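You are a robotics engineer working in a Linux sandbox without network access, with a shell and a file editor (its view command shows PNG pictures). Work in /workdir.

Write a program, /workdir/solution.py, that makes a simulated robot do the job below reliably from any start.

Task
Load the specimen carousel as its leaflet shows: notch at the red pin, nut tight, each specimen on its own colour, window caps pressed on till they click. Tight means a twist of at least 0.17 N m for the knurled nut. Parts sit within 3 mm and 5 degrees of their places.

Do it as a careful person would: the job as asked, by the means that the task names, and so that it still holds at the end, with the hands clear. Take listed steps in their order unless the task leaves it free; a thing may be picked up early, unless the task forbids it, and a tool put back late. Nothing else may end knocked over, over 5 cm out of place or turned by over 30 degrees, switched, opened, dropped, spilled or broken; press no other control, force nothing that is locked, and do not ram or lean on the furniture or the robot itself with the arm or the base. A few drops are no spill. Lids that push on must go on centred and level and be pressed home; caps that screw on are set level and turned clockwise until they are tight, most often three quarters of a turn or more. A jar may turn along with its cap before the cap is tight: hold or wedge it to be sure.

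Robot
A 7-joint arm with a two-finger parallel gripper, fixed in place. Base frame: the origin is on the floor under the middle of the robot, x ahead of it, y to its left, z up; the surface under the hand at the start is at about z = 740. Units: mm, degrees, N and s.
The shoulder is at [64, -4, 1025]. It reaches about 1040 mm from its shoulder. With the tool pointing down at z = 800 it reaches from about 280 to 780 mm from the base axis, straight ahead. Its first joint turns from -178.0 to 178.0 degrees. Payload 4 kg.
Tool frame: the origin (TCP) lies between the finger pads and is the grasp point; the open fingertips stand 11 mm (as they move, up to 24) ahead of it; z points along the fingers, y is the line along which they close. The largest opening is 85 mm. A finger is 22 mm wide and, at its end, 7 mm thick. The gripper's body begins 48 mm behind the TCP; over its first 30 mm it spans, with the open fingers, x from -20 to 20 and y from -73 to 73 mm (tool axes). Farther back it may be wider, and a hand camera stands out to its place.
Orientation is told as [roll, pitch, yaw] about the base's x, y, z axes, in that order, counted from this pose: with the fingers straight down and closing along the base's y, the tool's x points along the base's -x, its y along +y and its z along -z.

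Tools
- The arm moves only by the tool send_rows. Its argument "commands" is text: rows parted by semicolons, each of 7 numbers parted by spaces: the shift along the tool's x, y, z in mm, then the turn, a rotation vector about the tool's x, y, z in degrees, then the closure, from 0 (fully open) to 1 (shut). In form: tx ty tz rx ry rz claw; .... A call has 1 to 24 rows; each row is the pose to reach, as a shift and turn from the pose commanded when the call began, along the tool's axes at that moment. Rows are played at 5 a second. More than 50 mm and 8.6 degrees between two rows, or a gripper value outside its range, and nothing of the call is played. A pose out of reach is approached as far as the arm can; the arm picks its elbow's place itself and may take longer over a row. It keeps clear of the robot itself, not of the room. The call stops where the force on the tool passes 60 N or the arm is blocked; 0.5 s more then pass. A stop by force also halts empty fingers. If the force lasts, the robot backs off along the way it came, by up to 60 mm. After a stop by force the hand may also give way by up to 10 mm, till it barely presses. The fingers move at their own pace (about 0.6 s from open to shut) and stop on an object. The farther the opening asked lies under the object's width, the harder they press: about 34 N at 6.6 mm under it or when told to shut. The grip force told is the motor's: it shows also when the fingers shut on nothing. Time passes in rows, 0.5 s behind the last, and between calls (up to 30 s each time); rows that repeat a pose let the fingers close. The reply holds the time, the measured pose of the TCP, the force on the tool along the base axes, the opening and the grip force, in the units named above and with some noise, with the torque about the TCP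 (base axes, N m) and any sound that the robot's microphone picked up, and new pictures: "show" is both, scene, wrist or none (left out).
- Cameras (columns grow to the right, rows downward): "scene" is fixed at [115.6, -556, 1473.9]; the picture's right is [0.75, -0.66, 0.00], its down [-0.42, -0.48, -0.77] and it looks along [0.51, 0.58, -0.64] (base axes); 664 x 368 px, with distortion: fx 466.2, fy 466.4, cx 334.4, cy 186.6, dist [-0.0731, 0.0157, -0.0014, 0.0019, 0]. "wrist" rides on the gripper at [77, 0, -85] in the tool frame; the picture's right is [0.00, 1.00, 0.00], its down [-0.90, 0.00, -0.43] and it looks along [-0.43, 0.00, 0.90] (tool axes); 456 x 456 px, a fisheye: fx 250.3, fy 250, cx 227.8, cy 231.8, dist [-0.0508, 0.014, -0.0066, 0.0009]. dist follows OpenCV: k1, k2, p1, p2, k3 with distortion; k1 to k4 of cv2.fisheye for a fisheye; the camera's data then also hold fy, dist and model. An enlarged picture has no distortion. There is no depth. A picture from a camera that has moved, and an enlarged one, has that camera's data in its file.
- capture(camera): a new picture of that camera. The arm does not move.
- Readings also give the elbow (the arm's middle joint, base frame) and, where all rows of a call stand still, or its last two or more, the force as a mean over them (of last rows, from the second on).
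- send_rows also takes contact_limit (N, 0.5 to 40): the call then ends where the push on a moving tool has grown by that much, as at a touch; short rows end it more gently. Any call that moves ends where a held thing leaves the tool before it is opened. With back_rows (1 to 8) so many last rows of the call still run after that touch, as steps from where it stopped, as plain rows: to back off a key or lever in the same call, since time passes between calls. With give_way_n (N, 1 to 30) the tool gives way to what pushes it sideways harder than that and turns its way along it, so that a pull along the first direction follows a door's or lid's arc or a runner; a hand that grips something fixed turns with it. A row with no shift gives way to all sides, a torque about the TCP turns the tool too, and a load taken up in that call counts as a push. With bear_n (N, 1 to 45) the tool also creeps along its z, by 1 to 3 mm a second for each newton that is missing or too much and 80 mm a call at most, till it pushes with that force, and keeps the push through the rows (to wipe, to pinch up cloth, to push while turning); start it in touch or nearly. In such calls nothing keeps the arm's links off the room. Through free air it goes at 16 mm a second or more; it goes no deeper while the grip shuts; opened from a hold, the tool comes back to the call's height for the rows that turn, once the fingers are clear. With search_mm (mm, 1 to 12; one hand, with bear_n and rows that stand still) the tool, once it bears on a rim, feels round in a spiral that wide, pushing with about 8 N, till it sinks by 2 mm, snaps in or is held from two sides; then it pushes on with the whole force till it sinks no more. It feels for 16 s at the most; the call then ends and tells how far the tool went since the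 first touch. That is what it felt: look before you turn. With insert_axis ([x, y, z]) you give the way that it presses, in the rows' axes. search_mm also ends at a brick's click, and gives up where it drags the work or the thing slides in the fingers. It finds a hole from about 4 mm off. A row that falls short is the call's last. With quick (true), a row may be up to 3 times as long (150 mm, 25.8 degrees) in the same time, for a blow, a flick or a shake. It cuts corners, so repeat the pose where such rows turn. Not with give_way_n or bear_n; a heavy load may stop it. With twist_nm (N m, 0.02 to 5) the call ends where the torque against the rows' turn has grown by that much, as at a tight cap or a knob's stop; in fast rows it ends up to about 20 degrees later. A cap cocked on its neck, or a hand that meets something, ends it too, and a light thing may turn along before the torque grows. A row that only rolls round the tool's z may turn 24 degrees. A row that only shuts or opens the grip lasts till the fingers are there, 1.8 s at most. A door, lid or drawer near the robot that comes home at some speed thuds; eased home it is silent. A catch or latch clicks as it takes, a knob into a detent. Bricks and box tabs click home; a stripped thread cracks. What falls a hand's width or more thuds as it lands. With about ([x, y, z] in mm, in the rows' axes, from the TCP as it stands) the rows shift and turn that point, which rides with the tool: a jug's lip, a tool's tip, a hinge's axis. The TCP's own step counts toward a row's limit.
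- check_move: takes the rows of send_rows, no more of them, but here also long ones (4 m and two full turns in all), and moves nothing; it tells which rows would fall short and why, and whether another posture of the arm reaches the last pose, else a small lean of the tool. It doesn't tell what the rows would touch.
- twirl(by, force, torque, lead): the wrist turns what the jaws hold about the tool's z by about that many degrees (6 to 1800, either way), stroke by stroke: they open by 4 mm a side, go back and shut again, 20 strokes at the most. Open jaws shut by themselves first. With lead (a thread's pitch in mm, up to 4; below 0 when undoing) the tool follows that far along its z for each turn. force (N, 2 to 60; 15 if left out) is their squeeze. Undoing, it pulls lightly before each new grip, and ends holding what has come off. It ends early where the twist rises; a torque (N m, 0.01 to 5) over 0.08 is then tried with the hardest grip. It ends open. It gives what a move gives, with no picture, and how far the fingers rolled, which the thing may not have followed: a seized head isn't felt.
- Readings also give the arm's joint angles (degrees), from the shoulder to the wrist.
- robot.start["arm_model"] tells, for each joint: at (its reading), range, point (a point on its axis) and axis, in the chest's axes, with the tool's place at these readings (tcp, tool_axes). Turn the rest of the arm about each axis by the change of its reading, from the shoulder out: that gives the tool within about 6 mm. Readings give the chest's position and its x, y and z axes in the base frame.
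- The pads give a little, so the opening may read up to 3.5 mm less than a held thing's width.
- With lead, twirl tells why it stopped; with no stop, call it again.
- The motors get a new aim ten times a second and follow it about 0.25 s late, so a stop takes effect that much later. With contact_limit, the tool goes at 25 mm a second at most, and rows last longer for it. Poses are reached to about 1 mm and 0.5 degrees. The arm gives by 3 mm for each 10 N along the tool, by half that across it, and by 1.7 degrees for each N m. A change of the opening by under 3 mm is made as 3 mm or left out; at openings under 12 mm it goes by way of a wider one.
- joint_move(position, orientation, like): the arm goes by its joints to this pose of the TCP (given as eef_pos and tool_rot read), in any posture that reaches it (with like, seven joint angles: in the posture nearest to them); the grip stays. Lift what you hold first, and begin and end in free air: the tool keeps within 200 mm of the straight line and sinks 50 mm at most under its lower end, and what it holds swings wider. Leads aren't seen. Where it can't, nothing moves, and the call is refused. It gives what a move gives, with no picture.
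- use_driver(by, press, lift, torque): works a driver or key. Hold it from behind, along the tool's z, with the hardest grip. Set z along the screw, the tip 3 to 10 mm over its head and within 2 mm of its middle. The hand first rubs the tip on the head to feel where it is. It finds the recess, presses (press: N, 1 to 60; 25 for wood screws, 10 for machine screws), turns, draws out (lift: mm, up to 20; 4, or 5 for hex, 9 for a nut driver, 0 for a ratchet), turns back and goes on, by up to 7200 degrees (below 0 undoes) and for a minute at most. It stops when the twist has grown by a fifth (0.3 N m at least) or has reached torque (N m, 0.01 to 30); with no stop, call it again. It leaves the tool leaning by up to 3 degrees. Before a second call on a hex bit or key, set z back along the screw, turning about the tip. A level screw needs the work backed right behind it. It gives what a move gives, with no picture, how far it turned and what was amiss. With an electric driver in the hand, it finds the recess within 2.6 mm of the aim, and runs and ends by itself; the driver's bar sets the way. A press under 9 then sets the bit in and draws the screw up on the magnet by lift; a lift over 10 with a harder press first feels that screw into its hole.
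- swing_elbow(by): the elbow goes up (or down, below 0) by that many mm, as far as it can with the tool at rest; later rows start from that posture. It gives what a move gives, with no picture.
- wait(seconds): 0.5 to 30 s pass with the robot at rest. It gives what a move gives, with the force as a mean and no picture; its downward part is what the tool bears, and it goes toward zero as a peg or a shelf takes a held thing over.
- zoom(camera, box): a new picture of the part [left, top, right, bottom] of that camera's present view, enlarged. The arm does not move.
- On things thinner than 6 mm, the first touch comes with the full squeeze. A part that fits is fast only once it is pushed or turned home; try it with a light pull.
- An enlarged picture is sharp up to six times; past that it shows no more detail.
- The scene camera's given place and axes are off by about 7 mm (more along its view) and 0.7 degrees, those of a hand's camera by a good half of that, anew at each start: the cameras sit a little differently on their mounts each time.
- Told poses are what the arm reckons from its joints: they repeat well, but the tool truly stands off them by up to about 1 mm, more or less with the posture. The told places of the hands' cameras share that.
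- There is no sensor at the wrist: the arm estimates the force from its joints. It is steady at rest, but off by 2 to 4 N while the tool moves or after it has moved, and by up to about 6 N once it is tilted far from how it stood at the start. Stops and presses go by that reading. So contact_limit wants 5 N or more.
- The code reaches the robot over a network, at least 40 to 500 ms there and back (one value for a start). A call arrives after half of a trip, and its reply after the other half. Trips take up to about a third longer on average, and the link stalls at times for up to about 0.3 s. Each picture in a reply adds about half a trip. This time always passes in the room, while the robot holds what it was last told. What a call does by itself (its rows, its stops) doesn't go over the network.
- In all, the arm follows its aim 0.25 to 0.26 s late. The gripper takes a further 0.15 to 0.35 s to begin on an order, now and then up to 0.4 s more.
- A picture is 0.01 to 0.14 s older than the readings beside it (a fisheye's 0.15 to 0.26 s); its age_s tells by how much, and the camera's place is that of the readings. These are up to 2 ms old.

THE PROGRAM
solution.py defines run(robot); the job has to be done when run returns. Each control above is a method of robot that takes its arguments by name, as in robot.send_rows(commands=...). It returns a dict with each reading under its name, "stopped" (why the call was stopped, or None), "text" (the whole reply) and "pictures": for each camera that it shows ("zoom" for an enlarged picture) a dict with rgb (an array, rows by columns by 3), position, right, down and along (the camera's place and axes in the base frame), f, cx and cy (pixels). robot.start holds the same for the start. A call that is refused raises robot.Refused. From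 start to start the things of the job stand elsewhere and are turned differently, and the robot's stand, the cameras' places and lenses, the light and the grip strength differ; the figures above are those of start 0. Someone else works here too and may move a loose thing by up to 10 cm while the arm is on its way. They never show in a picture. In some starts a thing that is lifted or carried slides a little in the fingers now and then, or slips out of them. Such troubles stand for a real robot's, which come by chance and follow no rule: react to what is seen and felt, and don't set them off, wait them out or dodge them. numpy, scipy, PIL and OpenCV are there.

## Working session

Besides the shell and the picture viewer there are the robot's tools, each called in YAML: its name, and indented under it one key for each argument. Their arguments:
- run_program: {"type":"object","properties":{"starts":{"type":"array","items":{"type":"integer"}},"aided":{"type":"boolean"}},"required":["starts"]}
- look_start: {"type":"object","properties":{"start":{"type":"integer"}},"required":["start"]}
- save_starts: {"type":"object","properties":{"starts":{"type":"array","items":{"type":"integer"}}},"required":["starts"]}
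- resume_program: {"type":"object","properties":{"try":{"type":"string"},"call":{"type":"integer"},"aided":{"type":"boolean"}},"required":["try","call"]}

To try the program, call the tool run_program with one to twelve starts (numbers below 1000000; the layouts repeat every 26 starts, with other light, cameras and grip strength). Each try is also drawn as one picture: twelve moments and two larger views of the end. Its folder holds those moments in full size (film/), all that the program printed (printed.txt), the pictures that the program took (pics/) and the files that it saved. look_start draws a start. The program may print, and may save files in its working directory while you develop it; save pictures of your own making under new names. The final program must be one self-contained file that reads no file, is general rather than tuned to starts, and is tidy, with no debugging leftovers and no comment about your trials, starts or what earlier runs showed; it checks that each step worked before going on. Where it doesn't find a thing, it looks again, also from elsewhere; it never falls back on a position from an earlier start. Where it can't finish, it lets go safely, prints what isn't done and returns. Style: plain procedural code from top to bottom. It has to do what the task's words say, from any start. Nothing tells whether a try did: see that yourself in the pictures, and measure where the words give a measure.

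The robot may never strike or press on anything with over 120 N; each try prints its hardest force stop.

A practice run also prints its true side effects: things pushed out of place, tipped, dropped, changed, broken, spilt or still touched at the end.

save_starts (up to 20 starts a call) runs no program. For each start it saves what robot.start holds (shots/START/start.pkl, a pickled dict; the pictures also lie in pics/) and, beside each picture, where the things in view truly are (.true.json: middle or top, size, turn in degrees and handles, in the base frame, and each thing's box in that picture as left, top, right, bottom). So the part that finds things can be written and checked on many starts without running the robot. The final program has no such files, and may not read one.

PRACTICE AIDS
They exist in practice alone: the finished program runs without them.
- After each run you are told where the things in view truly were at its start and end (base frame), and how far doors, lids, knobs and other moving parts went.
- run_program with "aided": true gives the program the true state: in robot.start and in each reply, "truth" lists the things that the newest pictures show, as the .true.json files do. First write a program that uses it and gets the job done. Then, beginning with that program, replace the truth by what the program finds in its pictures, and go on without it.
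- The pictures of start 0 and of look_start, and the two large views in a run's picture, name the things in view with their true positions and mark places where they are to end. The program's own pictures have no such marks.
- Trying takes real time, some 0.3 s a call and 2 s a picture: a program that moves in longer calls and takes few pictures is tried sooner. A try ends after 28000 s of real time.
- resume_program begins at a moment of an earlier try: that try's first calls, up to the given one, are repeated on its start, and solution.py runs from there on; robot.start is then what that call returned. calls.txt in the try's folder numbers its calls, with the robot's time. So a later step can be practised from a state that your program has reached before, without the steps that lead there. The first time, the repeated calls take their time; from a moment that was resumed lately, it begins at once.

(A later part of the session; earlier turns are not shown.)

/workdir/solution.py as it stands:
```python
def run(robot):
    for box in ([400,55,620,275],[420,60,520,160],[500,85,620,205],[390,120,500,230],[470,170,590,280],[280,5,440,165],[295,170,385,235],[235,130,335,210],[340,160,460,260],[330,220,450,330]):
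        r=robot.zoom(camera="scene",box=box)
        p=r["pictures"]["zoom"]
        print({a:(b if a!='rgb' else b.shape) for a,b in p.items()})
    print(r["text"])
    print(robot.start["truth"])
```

View /workdir/runs/003_start0/film.png

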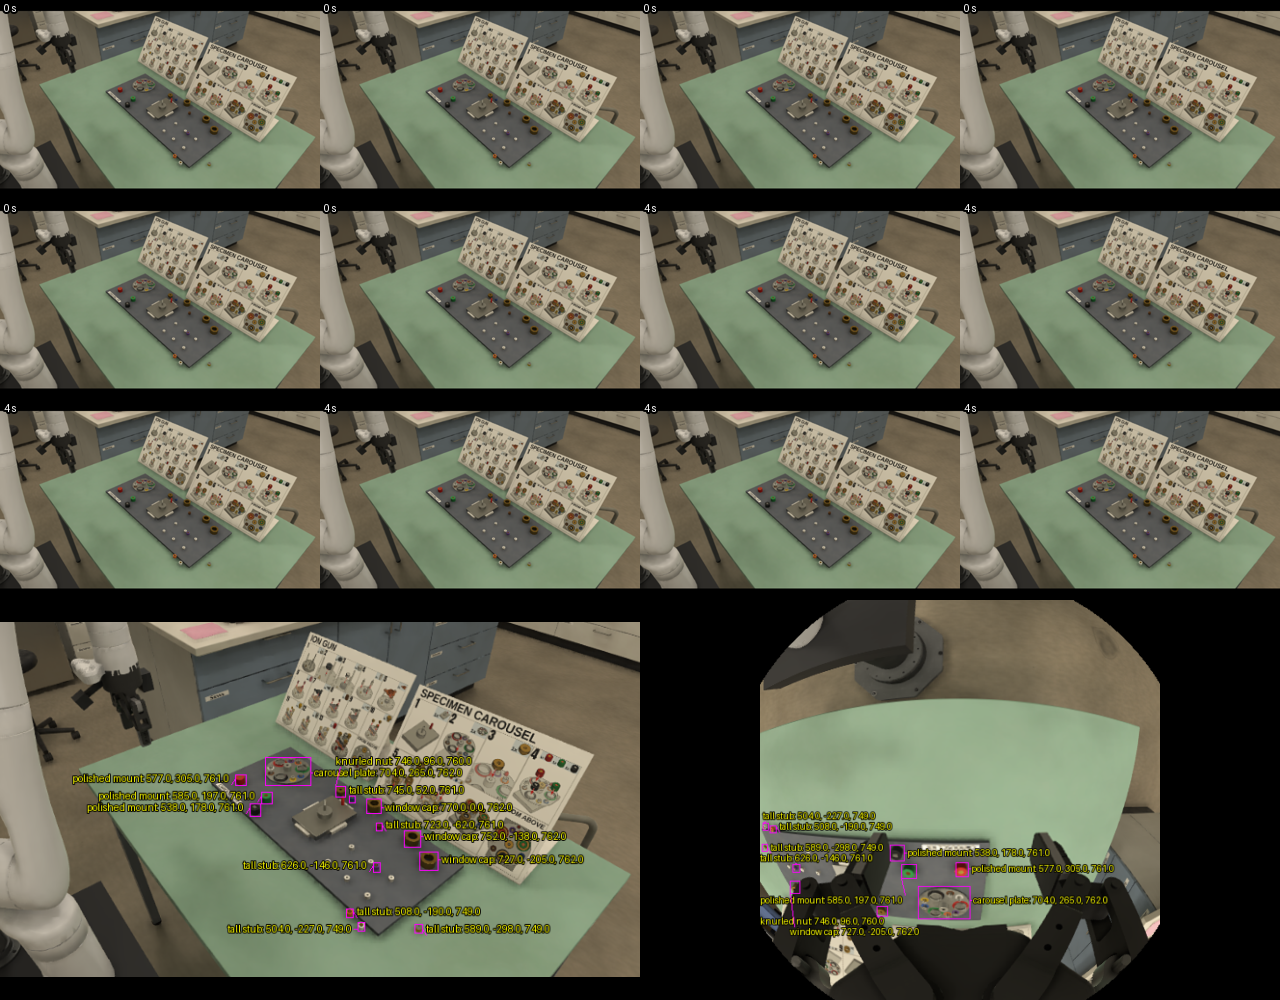

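```bash
cd /workdir; python3 - <<'E'
import pickle,numpy as np,cv2
ims=[]
for s in range(1,13):
    d=pickle.load(open(f'shots/{s}/start.pkl','rb'))
    p=d['pictures']['scene']; w=d['pictures']['wrist']
    print(s,d['eef_pos'],d['tool_rot'],d['joint angles'],p['position'],p['along'],p['f'],p['rgb'].shape,w['f'],w['rgb'].shape,np.round(w['position']-d['eef_pos'],1),w['along'],d['chest position'])
    im=cv2.resize(p['rgb'],(498,276),interpolation=cv2.INTER_AREA)
    cv2.putText(im,str(s),(5,20),0,0.7,(255,255,0),2)
    ims.append(im)
sheet=np.vstack([np.hstack(ims[i*3:i*3+3]) for i in range(4)])
cv2.imwrite('pics/sheet.png',sheet[:,:,::-1])
E
```

```text
1 [445.4, -114.7, 1068.3] [0.0, 0.0, 0.0] [14.3, 14.3, 40.5, 88.9, -9.4, 80.3, -153.0] [  78.7 -567.9 1360.7] [ 0.5692  0.6149 -0.5458] 466.2 (368, 664, 3) 250.3 (456, 456, 3) [-75.8   0.3  82.8] [ 0.4304 -0.0025 -0.9026] [-0.1, 0.1, 1024.7]
2 [446.2, -317.5, 1045.9] [-0.2, 0.1, 0.0] [-28.3, 26.9, 18.7, 72.2, -8.2, 82.1, -133.7] [ 445.6 -722.8 1440.7] [ 0.2207  0.7419 -0.6331] 450.2 (368, 664, 3) 250.3 (456, 456, 3) [-76.9  -0.2  84.6] [ 0.4298 -0.0037 -0.9029] [-0.1, 0.0, 1024.7]
3 [428.2, -335.2, 1067.5] [-0.2, 0.0, 0.0] [-31.7, 26.1, 18.0, 69.4, -7.7, 85.5, -131.4] [ 376.1 -247.3 1765.6] [ 0.245   0.2979 -0.9226] 450.8 (368, 664, 3) 250.3 (456, 456, 3) [-77.1   1.2  84.2] [ 0.4287 -0.0029 -0.9035] [0.1, -0.1, 1024.6]
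4 [459.1, -24.5, 1051.0] [0.0, 0.0, 0.0] [51.2, 35.8, 94.0, 92.4, -35.7, 90.3, -136.5] [ 368.5 -658.8 1580.2] [ 0.2596  0.5873 -0.7666] 411.3 (368, 664, 3) 250.3 (456, 456, 3) [-76.3   0.7  84.2] [ 0.4313  0.0012 -0.9022] [0.0, -0.0, 1024.7]
5 [365.6, 283.6, 1028.2] [0.1, -0.1, 0.0] [37.1, 16.3, -7.4, 90.8, 2.2, 72.9, 135.2] [  16.7 -785.4 1130.6] [ 0.6261  0.7329 -0.2663] 466.2 (368, 664, 3) 250.3 (456, 456, 3) [-76.9  -0.7  84.1] [ 0.433   0.     -0.9014] [0.3, 0.0, 1024.8]
6 [307.2, 342.1, 1035.6] [0.0, 0.0, 0.0] [52.8, 16.5, -1.6, 88.9, 0.5, 74.7, 125.5] [ 463.7 -738.7 1442.5] [ 0.108   0.7784 -0.6184] 433.0 (368, 664, 3) 250.3 (456, 456, 3) [-76.6   0.6  84.3] [ 4.314e-01  6.000e-04 -9.021e-01] [0.1, 0.1, 1024.9]
7 [488.3, -278.8, 992.8] [0.0, 0.0, 0.0] [-15.8, 31.3, 29.5, 77.2, -15.3, 75.5, -134.4] [-195.7 -849.7 1378.4] [ 0.6983  0.4123 -0.5851] 433.9 (368, 664, 3) 250.3 (456, 456, 3) [-77.   -0.4  84.5] [ 0.4302 -0.0013 -0.9028] [-0.1, 0.1, 1024.9]
8 [416.6, -194.1, 1082.0] [-0.1, 0.1, 0.4] [0.4, 14.3, 38.4, 85.9, -8.8, 82.9, -141.4] [ -57.2 -662.4 1250.5] [ 0.6556  0.6447 -0.3932] 466.2 (368, 664, 3) 250.3 (456, 456, 3) [-76.5   0.1  84.5] [ 0.4284  0.0013 -0.9036] [-0.1, 0.0, 1024.8]
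9 [492.1, -91.1, 1012.7] [0.0, 0.0, -0.1] [21.7, 24.4, 50.1, 89.7, -19.2, 74.9, -149.1] [ 255.4 -750.8 1358.7] [ 0.4044  0.7435 -0.5326] 466.2 (368, 664, 3) 250.3 (456, 456, 3) [-76.5   0.2  84.1] [ 0.4314 -0.0011 -0.9021] [0.1, -0.0, 1024.9]
10 [473.7, -281.6, 993.1] [0.0, 0.0, 0.0] [-19.2, 29.2, 24.9, 79.5, -12.3, 74.0, -135.4] [-309.4 -329.9 1381.2] [ 0.8275 -0.0722 -0.5569] 466.2 (368, 664, 3) 250.3 (456, 456, 3) [-76.2   0.1  84.3] [ 0.4314 -0.0012 -0.9021] [-0.1, 0.1, 1024.9]
11 [299.9, 348.8, 1024.7] [0.0, 0.0, 0.0] [53.0, 17.1, -3.1, 90.1, 1.0, 72.8, 123.7] [  55.8 -511.2 1485. ] [ 0.5444  0.5558 -0.6283] 466.2 (368, 664, 3) 250.3 (456, 456, 3) [-76.4  -0.5  84.4] [ 0.4303  0.     -0.9027] [0.2, -0.1, 1024.7]
12 [369.6, -325.6, 1011.9] [-0.1, -0.1, 0.0] [-44.3, 20.8, 3.2, 87.2, -1.2, 72.0, -132.3] [ 137.5  747.5 1184.7] [ 0.517  -0.7892 -0.3313] 466.2 (368, 664, 3) 250.3 (456, 456, 3) [-77.1  -0.2  84.1] [ 4.308e-01  1.000e-04 -9.025e-01] [0.0, -0.0, 1024.8]
```

View /workdir/pics/sheet.png

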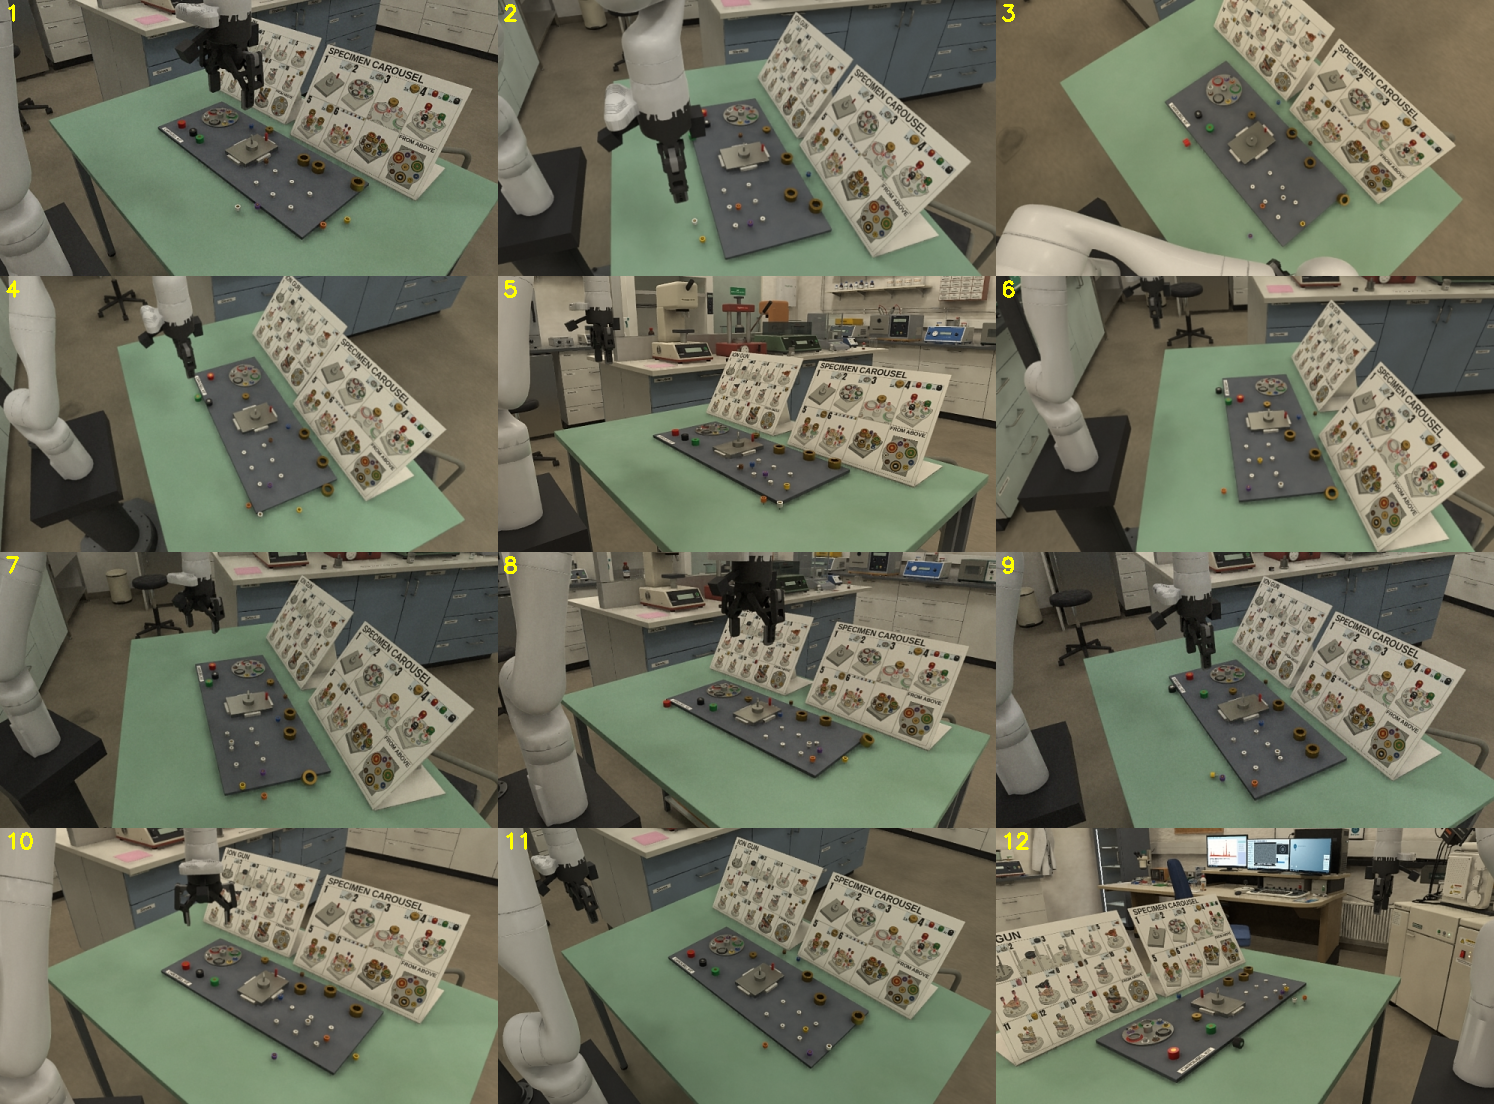

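```bash
mkdir -p /workdir/dev && cd /workdir && cat > dev/base0.py <<'E'
import numpy as np, cv2, pickle
from scipy.spatial.transform import Rotation as Rot
R0=np.diag([-1.,1.,-1.])
S={}
def rv(v): return Rot.from_rotvec(np.radians(v)).as_matrix()
def ori(yaw=0,tilt=0):
    return rv([0,0,yaw])@rv([0,-tilt,0])@R0
def pose(r):
    return np.array(r["eef_pos"],float), Rot.from_euler("xyz",r["tool_rot"],degrees=True).as_matrix()@R0
def note(r):
    S["r"]=r
    return r
def init(robot):
    S["robot"]=robot; S["r"]=robot.start; S["p"],S["R"]=pose(robot.start); S["claw"]=0.0; S["log"]=[]
def brief(r): return f't={r["t"]} p={r["eef_pos"]} rot={r["tool_rot"]} F={r["force"]} T={r["ft_torque"]} open={r["opening"]} ff={r["finger_force"]} q={r["joint angles"]} stop={r["stopped"]}'
def move(p,R=None,claw=None,step=40,turn=8,hold=1,**kw):
    p=np.array(p,float); R=S["R"] if R is None else R
    if claw is not None: S["claw"]=claw
    p0,Ra=S["p"],S["R"]
    w=Rot.from_matrix(Ra.T@R).as_rotvec(degrees=True)
    n=int(max(1,np.ceil(np.linalg.norm(p-p0)/step),np.ceil(np.linalg.norm(w)/turn)))
    path=[(p0+(p-p0)*k/n,Ra@rv(w*k/n)) for k in range(1,n+1)]+[(p,R)]*hold
    while path:
        part,path=path[:20],path[20:]
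        rows=[]
        for q,Q in part:
            rows.append(" ".join(f"{v:.3f}" for v in [*(S["R"].T@(q-S["p"])),*Rot.from_matrix(S["R"].T@Q).as_rotvec(degrees=True),S["claw"]]))
        r=note(S["robot"].send_rows(commands="; ".join(rows),**kw))
        S["p"],S["R"]=part[-1]
        if r["stopped"]:
            S["p"],S["R"]=pose(r); break
    return r
def project(pic,P):
    P=np.atleast_2d(P)-pic["position"]
    c=P@np.array([pic["right"],pic["down"],pic["along"]]).T
    x,y=c[:,0]/c[:,2],c[:,1]/c[:,2]
    if pic.get("model")=="fisheye":
        rr=np.hypot(c[:,0],c[:,1])+1e-9; th=np.arctan2(rr,c[:,2]); k=pic["dist"]
        d=th*(1+k[0]*th**2+k[1]*th**4+k[2]*th**6+k[3]*th**8); x,y=c[:,0]/rr*d,c[:,1]/rr*d
    return np.c_[pic["f"]*x+pic["cx"],pic.get("fy",pic["f"])*y+pic["cy"]]
def snap(tag,cam="wrist"):
    r=S["robot"].capture(camera=cam); p=r["pictures"][cam]; S["full"]=p
    S["log"].append((tag,p,S["r"]["eef_pos"],S["r"]["tool_rot"],S["r"]["joint angles"],r.get("truth"))); return p
def zoom(tag,P,half,cam="wrist"):
    u=project(S["full"],P)[0]
    box=[int(u[0]-half),int(u[1]-half),int(u[0]+half),int(u[1]+half)]
    r=S["robot"].zoom(camera=cam,box=box); p=r["pictures"]["zoom"]
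    S["log"].append((tag,p,S["r"]["eef_pos"],S["r"]["tool_rot"],S["r"]["joint angles"],r.get("truth")))
    print(tag,box,{a:(b if a!='rgb' else b.shape) for a,b in p.items()})
    return p
def save(): pickle.dump(S["log"],open("log.pkl","wb"))
E
cat > dev/e1.py <<'E'
def run(robot):
    init(robot)
    def view(tag,P,yaw,tilt,d,half):
        R=ori(yaw,tilt); P=np.array(P,float)
        cam=P-d*(R@np.array([-0.43,0,0.903]))
        r=move(cam-R@np.array([77,0,-85.]),R,hold=3); print(brief(r))
        snap(tag); zoom(tag,P,half)
    r=move([560,265,950],ori(0,0),hold=3); print(r["text"])
    snap("ov")
    view("plate_top",[704,265,760],0,-25,210,85)
    view("plate_obl",[704,265,760],0,20,200,85)
    view("stand_top",[652,50,790],0,-25,220,90)
    view("stand_obl",[652,50,790],0,25,200,70)
    view("nut",[746,96,760],0,30,190,38)
    view("cap",[727,-205,762],0,10,180,38)
    view("holder",[626,-146,761],0,30,170,38)
    view("stubs",[506,-208,749],0,30,170,45)
    view("inv",[589,-298,749],0,30,170,38)
    view("mount",[577,305,761],0,30,170,38)
    for c in (0.5,0.7,0.85,1.0):
        r=move(S["p"],claw=c,hold=6); print(brief(r)); snap("fing%g"%c)
    zoom("tips",S["p"]+S["R"]@np.array([0,0,15.]),50)
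    print(r.keys())
    save()
E
cat dev/base0.py dev/e1.py > solution.py
```

```text
(no output)
```

run_program:
  starts: [0]
  aided: true

```text
start 0: the program crashed; ended at 37 s after 32 calls; force stops 0; side effects: none; picture: runs/004_start0/film.png
truly, at the start (base frame, mm): carousel plate middle [704.0, 265.0, 762.0], turned -65.0 degrees; polished mount middle [538.0, 178.0, 761.0], turned 94.0 degrees; polished mount middle [585.0, 197.0, 761.0], turned 151.0 degrees; polished mount middle [577.0, 305.0, 761.0], turned -90.0 degrees; tall stub middle [589.0, -298.0, 749.0], turned 36.0 degrees; tall stub middle [745.0, 52.0, 761.0], turned 23.0 degrees; tall stub middle [508.0, -190.0, 749.0], turned 45.0 degrees; tall stub middle [626.0, -146.0, 761.0], turned -4.0 degrees; tall stub middle [504.0, -227.0, 749.0], turned -170.0 degrees; tall stub middle [723.0, -62.0, 761.0], turned 18.0 degrees; knurled nut middle [746.0, 96.0, 760.0], turned -159.0 degrees; window cap middle [770.0, 0.0, 762.0], turned 66.0 degrees; window cap middle [752.0, -138.0, 762.0], turned 79.0 degrees; window cap middle [727.0, -205.0, 762.0], turned -90.0 degrees
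truly, at the end (base frame, mm): carousel plate middle [704.0, 265.0, 762.0], turned -65.0 degrees; polished mount middle [538.0, 178.0, 761.0], turned 94.0 degrees; polished mount middle [585.0, 197.0, 761.0], turned 151.0 degrees; polished mount middle [577.0, 305.0, 761.0], turned -90.0 degrees; tall stub middle [589.0, -298.0, 749.0], turned 36.0 degrees; tall stub middle [745.0, 52.0, 761.0], turned 23.0 degrees; tall stub middle [508.0, -190.0, 749.0], turned 45.0 degrees; tall stub middle [626.0, -146.0, 761.0], turned -4.0 degrees; tall stub middle [504.0, -227.0, 749.0], turned -170.0 degrees; tall stub middle [723.0, -62.0, 761.0], turned 18.0 degrees; knurled nut middle [746.0, 96.0, 760.0], turned -159.0 degrees; window cap middle [770.0, 0.0, 762.0], turned 66.0 degrees; window cap middle [752.0, -138.0, 762.0], turned 79.0 degrees; window cap middle [727.0, -205.0, 762.0], turned -90.0 degrees; loading stand middle [652.0, 50.0, 781.0], turned -90.0 degrees; carousel kit board middle [652.0, 50.0, 750.0], turned -90.0 degrees
 'along': array([ 0.7374,  0.0022, -0.6755]), 'f': 1464.4, 'cx': 226.6, 'cy': 165.5, 'age_s': 0.221, 'rgb': (456, 456, 3)}
t=27.3 p=[520.7, -146.6, 837.8] rot=[0.0, -42.0, 0.1] F=[2.9, -0.8, 3.9] T=[0.12, 0.73, 0.24] open=85.1 ff=0.0 q=[-24.3, 33.4, 8.0, 135.5, 43.8, -35.6, 163.3] stop=None
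holder [190, 196, 266, 272] {'position': array([ 407. , -147.4,  848.8]), 'right': array([-3.3e-03,  1.0e+00,  4.0e-04]), 'down': array([3.837e-01, 8.000e-04, 9.234e-01]), 'along': array([ 0.9234,  0.0031, -0.3837]), 'f': 1472.1, 'cx': 226.6, 'cy': 214.3, 'age_s': 0.248, 'rgb': (456, 456, 3)}
t=30.2 p=[405.6, -208.3, 800.6] rot=[0.1, -42.0, 0.1] F=[3.4, -0.3, 3.3] T=[0.08, 0.71, 0.19] open=85.1 ff=0.1 q=[-41.3, 41.9, 21.0, 144.1, 61.1, -55.9, 175.1] stop=None
stubs [183, 213, 273, 303] {'position': array([ 292.4, -209.4,  811.9]), 'right': array([-3.2e-03,  1.0e+00,  5.0e-04]), 'down': array([3.834e-01, 8.000e-04, 9.236e-01]), 'along': array([ 0.9236,  0.0032, -0.3834]), 'f': 1211.6, 'cx': 226.8, 'cy': 93.6, 'age_s': 0.245, 'rgb': (456, 456, 3)}
t=33.2 p=[486.9, -298.4, 818.4] rot=[0.1, -42.0, 0.1] F=[1.3, 0.2, 3.9] T=[0.09, 0.62, 0.05] open=85.1 ff=0.0 q=[-41.6, 40.8, 17.0, 121.7, 76.4, -44.3, 148.3] stop=None
inv [190, 202, 266, 278] {'position': array([ 373.1, -299.4,  829.5]), 'right': array([-3.2e-03,  1.0e+00,  3.0e-04]), 'down': array([3.835e-01, 9.000e-04, 9.236e-01]), 'along': array([ 0.9236,  0.003 , -0.3835]), 'f': 1469.5, 'cx': 226.6, 'cy': 177.6, 'age_s': 0.228, 'rgb': (456, 456, 3)}
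t=36.4 p=[483.3, -108.2, 821.4] rot=[0.0, -41.9, 0.1] F=[2.6, -1.1, 2.6] T=[0.25, 0.63, 0.26] open=85.1 ff=0.1 q=[-21.8, 35.8, 6.9, 145.1, 30.9, -44.5, 175.3] stop=None
Traceback (most recent call last):
  File "solution.py", line 70, in run
    view("mount",[577,305,761],0,30,170,38)
    ~~~~^^^^^^^^^^^^^^^^^^^^^^^^^^^^^^^^^^^
  File "solution.py", line 58, in view
    snap(tag); zoom(tag,P,half)
               ~~~~^^^^^^^^^^^^
  File "solution.py", line 47, in zoom
    r=S["robot"].zoom(camera=cam,box=box); p=r["pictures"]["zoom"]
Refused: 523 is not a number from 0 to 456
```

```bash
cd /workdir; cut -c1-260 runs/004_start0/printed.txt | head -40; cut -c1-200 runs/004_start0/calls.txt | head -12; ls runs/004_start0/pics | tr '\n' ' '
```

```text
t: 2.5
eef_pos: [559.8, 264.6, 950.1]
tool_rot: [0.1, 0.0, 0.0]
force: [-0.1, 0.1, 0.6]
mean force: [0.26, -0.25, 0.61]
ft_torque: [-0.08, 0.06, -0.11]
opening: 85.1
finger_force: 0.0
joint angles: [28.5, 39.0, 1.5, 68.1, -1.0, 72.9, 152.9]
elbow: [295.1, 121.9, 1351.9]
joints allow a turn about the tool's z of: [360.0, -50.0]
chest position: [-0.0, -0.1, 1024.8]
chest axes: [[1.0, 0.0, 0.0], [0.0, 1.0, 0.0], [0.0, 0.0, 1.0]]
t=5.0 p=[650.7, 264.9, 903.8] rot=[0.0, 12.7, 0.1] F=[-0.3, 0.7, 0.9] T=[-0.04, -0.11, -0.01] open=85.1 ff=0.0 q=[21.8, 71.6, -0.3, 9.7, -4.7, 110.5, 157.0] stop=None
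plate_top [143, 196, 313, 366] {'position': array([ 594.1,  264.3, 1003.2]), 'right': array([-2.6e-03,  1.0e+00, -4.0e-04]), 'down': array([0.975 , 0.0026, 0.222 ]), 'along': array([ 2.22e-01,  1.00e-04, -9.75e-01]), 'f': 563.6, 'cx': 227.2, 'cy': 90.1, 'age_s
t=9.1 p=[581.9, 264.9, 875.5] rot=[-0.2, -31.8, -0.1] F=[2.9, -1.4, 2.7] T=[0.17, 0.55, 0.37] open=85.1 ff=0.0 q=[50.9, 35.2, 21.5, 104.4, 20.6, 17.2, 125.5] stop=None
plate_obl [143, 148, 313, 318] {'position': array([472.2, 264.6, 906.7]), 'right': array([ 0.0019,  1.    , -0.0031]), 'down': array([0.5416, 0.0016, 0.8407]), 'along': array([ 0.8407, -0.0033, -0.5416]), 'f': 609.7, 'cx': 227.3, 'cy': 224.3, 'age_s': 0.228, '
t=12.7 p=[591.0, 50.0, 932.3] rot=[-0.1, 13.0, 0.1] F=[1.7, 0.2, -0.8] T=[-0.04, 0.31, -0.13] open=85.1 ff=0.1 q=[2.3, 45.7, -5.3, 60.2, 2.5, 87.1, 173.3] stop=None
stand_top [138, 199, 318, 379] {'position': array([ 534.9,   49.4, 1031.6]), 'right': array([-0.0039,  1.    , -0.0017]), 'down': array([0.9763, 0.0042, 0.2164]), 'along': array([ 2.164e-01, -9.000e-04, -9.763e-01]), 'f': 513.1, 'cx': 227.1, 'cy': 76.8, 'age_s
t=16.7 p=[518.6, 50.1, 889.0] rot=[0.1, -36.9, 0.1] F=[2.9, 0.5, 2.5] T=[0.01, 0.66, 0.05] open=85.1 ff=0.0 q=[33.9, 21.2, 30.3, 135.6, 26.3, -12.3, 143.7] stop=None
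stand_obl [157, 168, 297, 308] {'position': array([406.3,  49.1, 910.2]), 'right': array([-0.003 ,  1.    ,  0.0011]), 'down': array([4.650e-01, 4.000e-04, 8.854e-01]), 'along': array([ 0.8854,  0.0032, -0.465 ]), 'f': 760.6, 'cx': 230.5, 'cy': 206.4, 'age_s':
t=19.4 p=[620.1, 95.6, 868.9] rot=[-0.2, -42.2, 0.2] F=[1.6, -0.6, 2.6] T=[0.01, 0.61, 0.2] open=85.1 ff=0.1 q=[37.7, 35.0, 31.4, 122.1, 21.3, -15.4, 139.8] stop=None
nut [190, 175, 266, 251] {'position': array([506.7,  94.9, 879.5]), 'right': array([-0.0024,  1.    , -0.0029]), 'down': array([0.3799, 0.0037, 0.925 ]), 'along': array([ 0.925 ,  0.0011, -0.3799]), 'f': 1459.3, 'cx': 226.6, 'cy': 342.0, 'age_s': 0.24, 'rgb': 
t=23.4 p=[632.8, -205.3, 878.0] rot=[0.1, -22.0, 0.1] F=[1.7, -0.9, 1.2] T=[0.19, 0.24, 0.02] open=85.1 ff=0.0 q=[-53.2, 48.5, -51.4, 89.9, 46.4, 40.6, 168.0] stop=None
cap [190, 204, 266, 280] {'position': array([ 530. , -206.2,  927.3]), 'right': array([-0.002 ,  1.    ,  0.0011]), 'down': array([6.755e-01, 5.000e-04, 7.374e-01]), 'along': array([ 0.7374,  0.0022, -0.6755]), 'f': 1464.4, 'cx': 226.6, 'cy': 165.5, 'age_s': 0
t=27.3 p=[520.7, -146.6, 837.8] rot=[0.0, -42.0, 0.1] F=[2.9, -0.8, 3.9] T=[0.12, 0.73, 0.24] open=85.1 ff=0.0 q=[-24.3, 33.4, 8.0, 135.5, 43.8, -35.6, 163.3] stop=None
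holder [190, 196, 266, 272] {'position': array([ 407. , -147.4,  848.8]), 'right': array([-3.3e-03,  1.0e+00,  4.0e-04]), 'down': array([3.837e-01, 8.000e-04, 9.234e-01]), 'along': array([ 0.9234,  0.0031, -0.3837]), 'f': 1472.1, 'cx': 226.6, 'cy': 214.3, 'age
t=30.2 p=[405.6, -208.3, 800.6] rot=[0.1, -42.0, 0.1] F=[3.4, -0.3, 3.3] T=[0.08, 0.71, 0.19] open=85.1 ff=0.1 q=[-41.3, 41.9, 21.0, 144.1, 61.1, -55.9, 175.1] stop=None
stubs [183, 213, 273, 303] {'position': array([ 292.4, -209.4,  811.9]), 'right': array([-3.2e-03,  1.0e+00,  5.0e-04]), 'down': array([3.834e-01, 8.000e-04, 9.236e-01]), 'along': array([ 0.9236,  0.0032, -0.3834]), 'f': 1211.6, 'cx': 226.8, 'cy': 93.6, 'age_s
t=33.2 p=[486.9, -298.4, 818.4] rot=[0.1, -42.0, 0.1] F=[1.3, 0.2, 3.9] T=[0.09, 0.62, 0.05] open=85.1 ff=0.0 q=[-41.6, 40.8, 17.0, 121.7, 76.4, -44.3, 148.3] stop=None
inv [190, 202, 266, 278] {'position': array([ 373.1, -299.4,  829.5]), 'right': array([-3.2e-03,  1.0e+00,  3.0e-04]), 'down': array([3.835e-01, 9.000e-04, 9.236e-01]), 'along': array([ 0.9236,  0.003 , -0.3835]), 'f': 1469.5, 'cx': 226.6, 'cy': 177.6, 'age_s'
t=36.4 p=[483.3, -108.2, 821.4] rot=[0.0, -41.9, 0.1] F=[2.6, -1.1, 2.6] T=[0.25, 0.63, 0.26] open=85.1 ff=0.1 q=[-21.8, 35.8, 6.9, 145.1, 30.9, -44.5, 175.3] stop=None
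Traceback (most recent call last):
  File "solution.py", line 70, in run
    view("mount",[577,305,761],0,30,170,38)
    ~~~~^^^^^^^^^^^^^^^^^^^^^^^^^^^^^^^^^^^
1 2.5 s send_rows
2 2.7 s capture
3 5.0 s send_rows
4 5.2 s capture
5 5.6 s zoom
6 9.1 s send_rows
7 9.4 s capture
8 9.8 s zoom
9 12.7 s send_rows
10 12.9 s capture
11 13.3 s zoom
12 16.7 s send_rows
000_scene.json 000_scene.png 000_wrist.json 000_wrist.png 002_wrist.json 002_wrist.png 004_wrist.json 004_wrist.png 006_zoom.json 006_zoom.png 008_wrist.json 008_wrist.png 009_zoom.json 009_zoom.png 012_wrist.json 012_wrist.png 013_zoom.json 013_zoom.png 015_wrist.json 015_wrist.png 016_zoom.json 016_zoom.png 019_wrist.json 019_wrist.png 020_zoom.json 020_zoom.png 022_wrist.json 022_wrist.png 023_zoom.json 023_zoom.png 026_wrist.json 026_wrist.png 027_zoom.json 027_zoom.png 029_wrist.json 029_wrist.png 030_zoom.json 030_zoom.png 033_wrist.json 033_wrist.png 034_zoom.json 034_zoom.png 036_wrist.json 036_wrist.png 
```

```bash
cd /workdir; cat > dev/mont.py <<'E'
import sys,cv2,numpy as np
out,cols,size=sys.argv[1],int(sys.argv[2]),int(sys.argv[3])
ims=[]
for f in sys.argv[4:]:
    im=cv2.imread(f); s=size/max(im.shape[:2]); im=cv2.resize(im,None,fx=s,fy=s,interpolation=cv2.INTER_AREA if s<1 else cv2.INTER_CUBIC)
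    cv2.putText(im,f.split('/')[-1][:-4],(3,14),0,0.45,(0,255,255),1); ims.append(im)
H=max(i.shape[0] for i in ims); W=max(i.shape[1] for i in ims)
ims=[cv2.copyMakeBorder(i,0,H-i.shape[0],0,W-i.shape[1],0) for i in ims]
while len(ims)%cols: ims.append(ims[0]*0)
cv2.imwrite(out,np.vstack([np.hstack(ims[i:i+cols]) for i in range(0,len(ims),cols)]))
E
python3 dev/mont.py pics/m.png 3 456 runs/004_start0/pics/*zoom.png
```

```text
(no output)
```

View /workdir/pics/m.png

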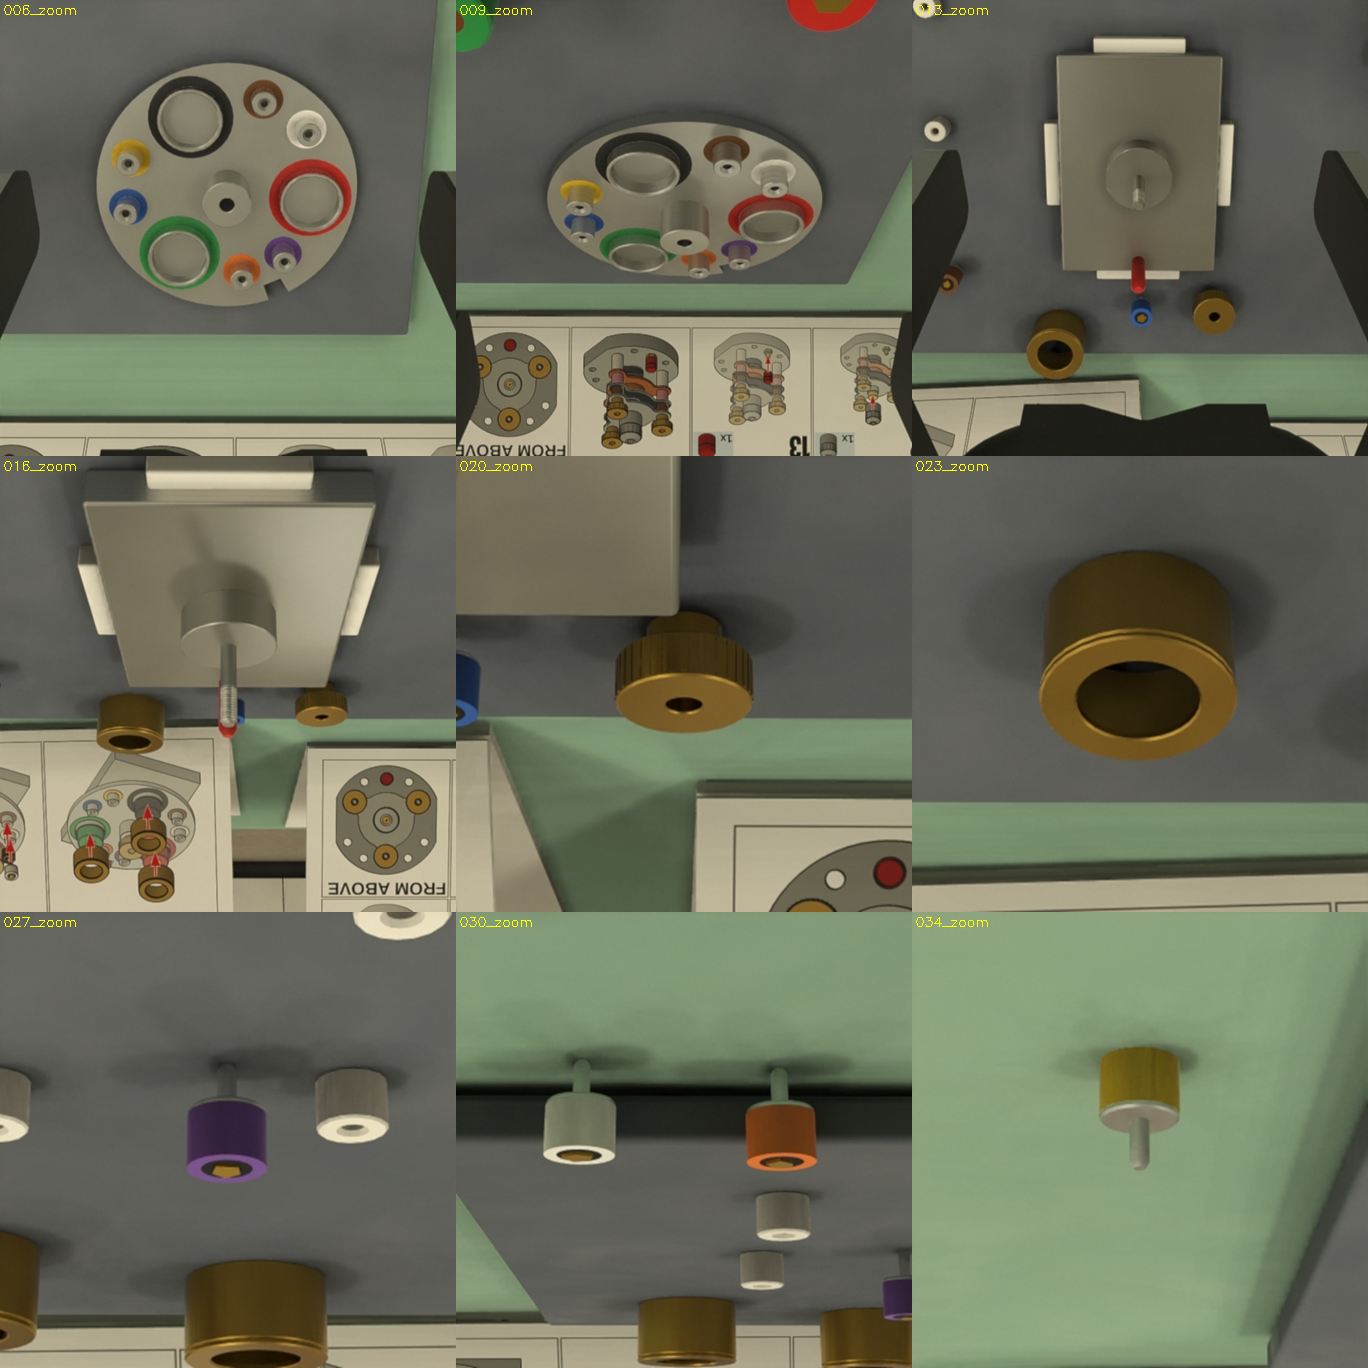

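```bash
cd /workdir
cat > dev/base0.py <<'E'
import numpy as np, cv2, pickle
from scipy.spatial.transform import Rotation as Rot
R0=np.diag([-1.,1.,-1.])
S={}
def rv(v): return Rot.from_rotvec(np.radians(v)).as_matrix()
def ori(yaw=0,tilt=0):
    return rv([0,0,yaw])@rv([0,-tilt,0])@R0
def pose(r):
    return np.array(r["eef_pos"],float), Rot.from_euler("xyz",r["tool_rot"],degrees=True).as_matrix()@R0
def note(r):
    S["r"]=r; S["p"],S["R"]=pose(r)
    return r
def init(robot):
    S["robot"]=robot; note(robot.start); S["claw"]=0.0; S["log"]=[]
def brief(r): return f't={r["t"]} p={r["eef_pos"]} rot={r["tool_rot"]} F={r["force"]} T={r["ft_torque"]} open={r["opening"]} ff={r["finger_force"]} q={r["joint angles"]} stop={r["stopped"]}'
def extra(r):
    keys=("t:","eef_pos","tool_rot","force:","ft_torque","opening","finger_force","joint angles","elbow","chest","joints allow","mean force")
    return " | ".join(l for l in r["text"].split("\n") if not l.startswith(keys))
def move(p,R=None,claw=None,step=40,turn=8,hold=1,**kw):
    p=np.array(p,float); R=S["R"] if R is None else R
    if claw is not None: S["claw"]=claw
    p0,Ra=S["p"],S["R"]
    w=Rot.from_matrix(Ra.T@R).as_rotvec(degrees=True)
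    n=int(max(1,np.ceil(np.linalg.norm(p-p0)/step),np.ceil(np.linalg.norm(w)/turn)))
    path=[(p0+(p-p0)*k/n,Ra@rv(w*k/n)) for k in range(1,n+1)]+[(p,R)]*hold
    while path:
        part,path=path[:20],path[20:]
        rows=[]
        for q,Q in part:
            rows.append(" ".join(f"{v:.3f}" for v in [*(S["R"].T@(q-S["p"])),*Rot.from_matrix(S["R"].T@Q).as_rotvec(degrees=True),S["claw"]]))
        r=note(S["robot"].send_rows(commands="; ".join(rows),**kw))
        if extra(r): print("  >>",extra(r))
        if r["stopped"] or np.linalg.norm(S["p"]-part[-1][0])>8: break
    return r
def project(pic,P):
    P=np.atleast_2d(P)-pic["position"]
    c=P@np.array([pic["right"],pic["down"],pic["along"]]).T
    x,y=c[:,0]/c[:,2],c[:,1]/c[:,2]
    if pic.get("model")=="fisheye":
        rr=np.hypot(c[:,0],c[:,1])+1e-9; th=np.arctan2(rr,c[:,2]); k=pic["dist"]
        d=th*(1+k[0]*th**2+k[1]*th**4+k[2]*th**6+k[3]*th**8); x,y=c[:,0]/rr*d,c[:,1]/rr*d
    return np.c_[pic["f"]*x+pic["cx"],pic.get("fy",pic["f"])*y+pic["cy"]]
def snap(tag,cam="wrist"):
    r=S["robot"].capture(camera=cam); p=r["pictures"][cam]; S["full"]=p
    S["log"].append((tag,p,S["r"]["eef_pos"],S["r"]["tool_rot"],S["r"]["joint angles"],S["r"]["opening"],r.get("truth"))); return p
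def zoom(tag,P,half,cam="wrist"):
    if cam=="wrist":
        v=dict(S["robot"].start["pictures"]["wrist"]); v["position"]=S["p"]+S["R"]@np.array([77,0,-85.])
        v["right"],v["down"],v["along"]=S["R"]@[0,1,0],S["R"]@[-.903,0,-.43],S["R"]@[-.43,0,.903]
    else: v=S["robot"].start["pictures"]["scene"]
    u=project(v,P)[0]; H,W=v["rgb"].shape[:2]
    u=np.clip(u,half,[W-half,H-half])
    box=[int(u[0]-half),int(u[1]-half),int(u[0]+half),int(u[1]+half)]
    r=S["robot"].zoom(camera=cam,box=box); p=r["pictures"]["zoom"]; p["box"]=box
    S["log"].append((tag,p,S["r"]["eef_pos"],S["r"]["tool_rot"],S["r"]["joint angles"],S["r"]["opening"],r.get("truth")))
    return p
def save(): pickle.dump(S["log"],open("log.pkl","wb"))
E
cat > dev/e2.py <<'E'
def run(robot):
    init(robot)
    def view(tag,P,yaw,tilt,d,half,full=False):
        R=ori(yaw,tilt); P=np.array(P,float)
        cam=P-d*(R@np.array([-0.5,0,0.866]))
        for k in range(2): r=move(cam-R@np.array([77,0,-85.]),R,hold=2)
        print(tag,brief(r))
        if full: snap(tag)
        zoom(tag,P,half)
    print(robot.check_move(commands="0 0 0 0 0 -100 0; -400 0 200 0 0 -100 0")["text"])
    move([500,200,1000],ori(-90,0)); move([500,100,1000],ori(-180,0)); print(brief(S["r"]))
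    for c in (0.2,0.4,0.6,0.7,0.8,0.85,0.9,1.0,0.0):
        r=move(S["p"],claw=c,hold=4); print(c,brief(r))
        if c in (0.6,0.85,1.0,0.0):
            snap("fing%g"%c)
            if c: zoom("tips%g"%c,S["p"]+S["R"]@np.array([0,0,15.]),50)
            zoom("side%g"%c,S["p"]+S["R"]@np.array([0,0,-40.]),50,"scene")
    p=S["p"].copy()
    for d in ([0.3,0,0],[0,0.3,0],[0,0,0.3],[1,1,1],[0,0,0],[0,0,0]):
        r=move(p+d,hold=2); print(np.round(S["p"]-p-d,2))
    for yaw,tilt in((-180,-20),(-130,0),(-80,0),(-40,0)):
        view("plate",[704,265,760],yaw,tilt,190,90)
    move([600,100,950],ori(-90,0))
    for yaw,tilt in((-90,0),(-135,0),(-180,-25),(-180,0),(-225,0),(-270,0),(-270,15)):
        view("stand",[665,50,790],yaw,tilt,180,80)
    for yaw,tilt in((-270,0),(-225,0),(-180,-25),(-180,0),(-135,0),(-90,0)):
        view("hold",[590,-140,760],yaw,tilt,200,110)
    move([560,-50,1080],ori(-180,-25),hold=2); print(brief(S["r"])); snap("high")
    save()
E
cat dev/base0.py dev/e2.py > solution.py
```

```text
(no output)
```

run_program:
  starts: [0]

```text
start 0: the program ran to its end; ended at 115 s after 83 calls; force stops 0; side effects: none; picture: runs/005_start0/film.png
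truly, at the start (base frame, mm): carousel plate middle [704.0, 265.0, 762.0], turned -65.0 degrees; polished mount middle [538.0, 178.0, 761.0], turned 94.0 degrees; polished mount middle [585.0, 197.0, 761.0], turned 151.0 degrees; polished mount middle [577.0, 305.0, 761.0], turned -90.0 degrees; tall stub middle [589.0, -298.0, 749.0], turned 36.0 degrees; tall stub middle [745.0, 52.0, 761.0], turned 23.0 degrees; tall stub middle [508.0, -190.0, 749.0], turned 45.0 degrees; tall stub middle [626.0, -146.0, 761.0], turned -4.0 degrees; tall stub middle [504.0, -227.0, 749.0], turned -170.0 degrees; tall stub middle [723.0, -62.0, 761.0], turned 18.0 degrees; knurled nut middle [746.0, 96.0, 760.0], turned -159.0 degrees; window cap middle [770.0, 0.0, 762.0], turned 66.0 degrees; window cap middle [752.0, -138.0, 762.0], turned 79.0 degrees; window cap middle [727.0, -205.0, 762.0], turned -90.0 degrees
truly, at the end (base frame, mm): carousel plate middle [704.0, 265.0, 762.0], turned -65.0 degrees; polished mount middle [538.0, 178.0, 761.0], turned 94.0 degrees; polished mount middle [585.0, 197.0, 761.0], turned 151.0 degrees; polished mount middle [577.0, 305.0, 761.0], turned -90.0 degrees; tall stub middle [589.0, -298.0, 749.0], turned 36.0 degrees; tall stub middle [745.0, 52.0, 761.0], turned 23.0 degrees; tall stub middle [508.0, -190.0, 749.0], turned 45.0 degrees; tall stub middle [626.0, -146.0, 761.0], turned -4.0 degrees; tall stub middle [504.0, -227.0, 749.0], turned -170.0 degrees; tall stub middle [723.0, -62.0, 761.0], turned 18.0 degrees; knurled nut middle [746.0, 96.0, 760.0], turned -159.0 degrees; window cap middle [770.0, 0.0, 762.0], turned 66.0 degrees; window cap middle [752.0, -138.0, 762.0], turned 79.0 degrees; window cap middle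 [727.0, -205.0, 762.0], turned -90.0 degrees; loading stand middle [652.0, 50.0, 781.0], turned -90.0 degrees; carousel kit board middle [652.0, 50.0, 750.0], turned -90.0 degrees
0.06, 0.08] open=85.1 ff=0.0 q=[27.2, 64.2, 12.9, 37.0, -11.7, 79.6, 120.8] stop=None
stand t=62.1 p=[664.9, 63.7, 860.8] rot=[0.2, -0.2, -89.7] F=[1.9, -0.7, 0.7] T=[0.08, 0.37, 0.09] open=85.1 ff=0.1 q=[16.9, 50.6, 23.5, 65.1, -19.2, 67.8, 96.3] stop=None
stand t=66.3 p=[673.8, 59.2, 861.3] rot=[0.2, 0.1, -135.1] F=[0.9, -1.5, -0.3] T=[0.17, 0.06, 0.04] open=85.1 ff=0.1 q=[20.2, 53.1, 33.5, 63.0, -27.8, 71.0, 56.0] stop=None
stand t=70.7 p=[647.0, 50.3, 859.7] rot=[-0.1, 24.9, -179.9] F=[1.7, -0.8, 2.5] T=[0.16, 0.54, 0.09] open=85.1 ff=0.1 q=[30.0, 39.0, 36.8, 102.2, -49.8, 26.9, 37.1] stop=None
stand t=74.4 p=[678.4, 50.4, 860.6] rot=[0.3, -0.1, -179.7] F=[0.0, -0.4, 1.6] T=[-0.01, 0.02, 0.12] open=85.1 ff=0.3 q=[18.2, 53.5, 31.4, 61.3, -25.9, 71.5, 10.7] stop=None
stand t=78.5 p=[673.6, 40.9, 860.5] rot=[-0.2, -0.1, 135.2] F=[1.3, 0.0, 0.8] T=[-0.12, 0.2, 0.03] open=85.1 ff=0.0 q=[20.8, 54.3, 39.6, 63.3, -33.1, 72.7, -28.9] stop=None
stand t=82.7 p=[665.0, 37.3, 860.4] rot=[0.1, 0.1, 90.0] F=[0.8, -0.7, 0.7] T=[0.1, 0.19, 0.2] open=85.1 ff=0.0 q=[24.9, 55.9, 49.3, 65.9, -40.5, 74.8, -69.1] stop=None
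stand t=86.0 p=[664.5, 18.9, 854.7] rot=[0.2, -15.0, 90.0] F=[1.1, 0.1, 2.0] T=[-0.13, 0.14, 0.14] open=85.1 ff=0.1 q=[12.6, 55.1, 41.3, 66.2, -48.6, 78.1, -59.0] stop=None
hold t=89.9 p=[589.9, -162.8, 848.5] rot=[0.0, 0.3, 90.3] F=[1.1, -1.4, 0.5] T=[0.01, 0.14, 0.0] open=85.1 ff=0.0 q=[8.5, 50.8, 49.0, 80.7, -39.4, 66.2, -43.9] stop=None
hold t=94.0 p=[606.5, -156.4, 849.0] rot=[-0.1, 0.0, 135.3] F=[0.6, -1.6, 0.0] T=[0.05, 0.1, 0.0] open=85.1 ff=0.0 q=[3.6, 49.2, 38.3, 76.9, -31.5, 64.5, -6.3] stop=None
hold t=98.3 p=[572.9, -139.7, 849.3] rot=[0.1, 24.9, 179.8] F=[1.2, -1.1, 2.7] T=[0.14, 0.34, 0.15] open=85.1 ff=0.0 q=[-18.0, 31.5, 3.0, 112.1, -37.9, 16.1, 54.7] stop=None
hold t=102.1 p=[612.6, -139.5, 848.4] rot=[-0.2, 0.2, -179.9] F=[0.7, -1.2, 0.8] T=[0.07, 0.12, 0.09] open=85.1 ff=0.0 q=[-1.8, 46.7, 23.9, 76.2, -19.9, 61.0, 28.6] stop=None
hold t=106.2 p=[606.1, -123.7, 847.8] rot=[0.1, -0.2, -135.1] F=[1.4, -0.5, 1.7] T=[0.06, 0.29, -0.02] open=85.1 ff=0.1 q=[-5.4, 44.6, 13.4, 78.4, -10.8, 58.2, 65.6] stop=None
hold t=110.3 p=[589.4, -116.6, 848.5] rot=[0.0, 0.0, -89.8] F=[1.1, -0.6, 1.8] T=[0.05, 0.07, 0.18] open=85.1 ff=0.1 q=[-12.2, 42.2, 0.6, 82.3, -0.5, 55.4, 103.2] stop=None
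t=114.3 p=[561.6, -50.5, 1079.7] rot=[-0.2, 24.8, 179.5] F=[0.7, -0.9, 2.3] T=[0.06, 0.39, 0.11] open=85.1 ff=0.1 q=[6.7, 9.6, 17.5, 95.3, -9.1, 51.3, 13.7] stop=None
```

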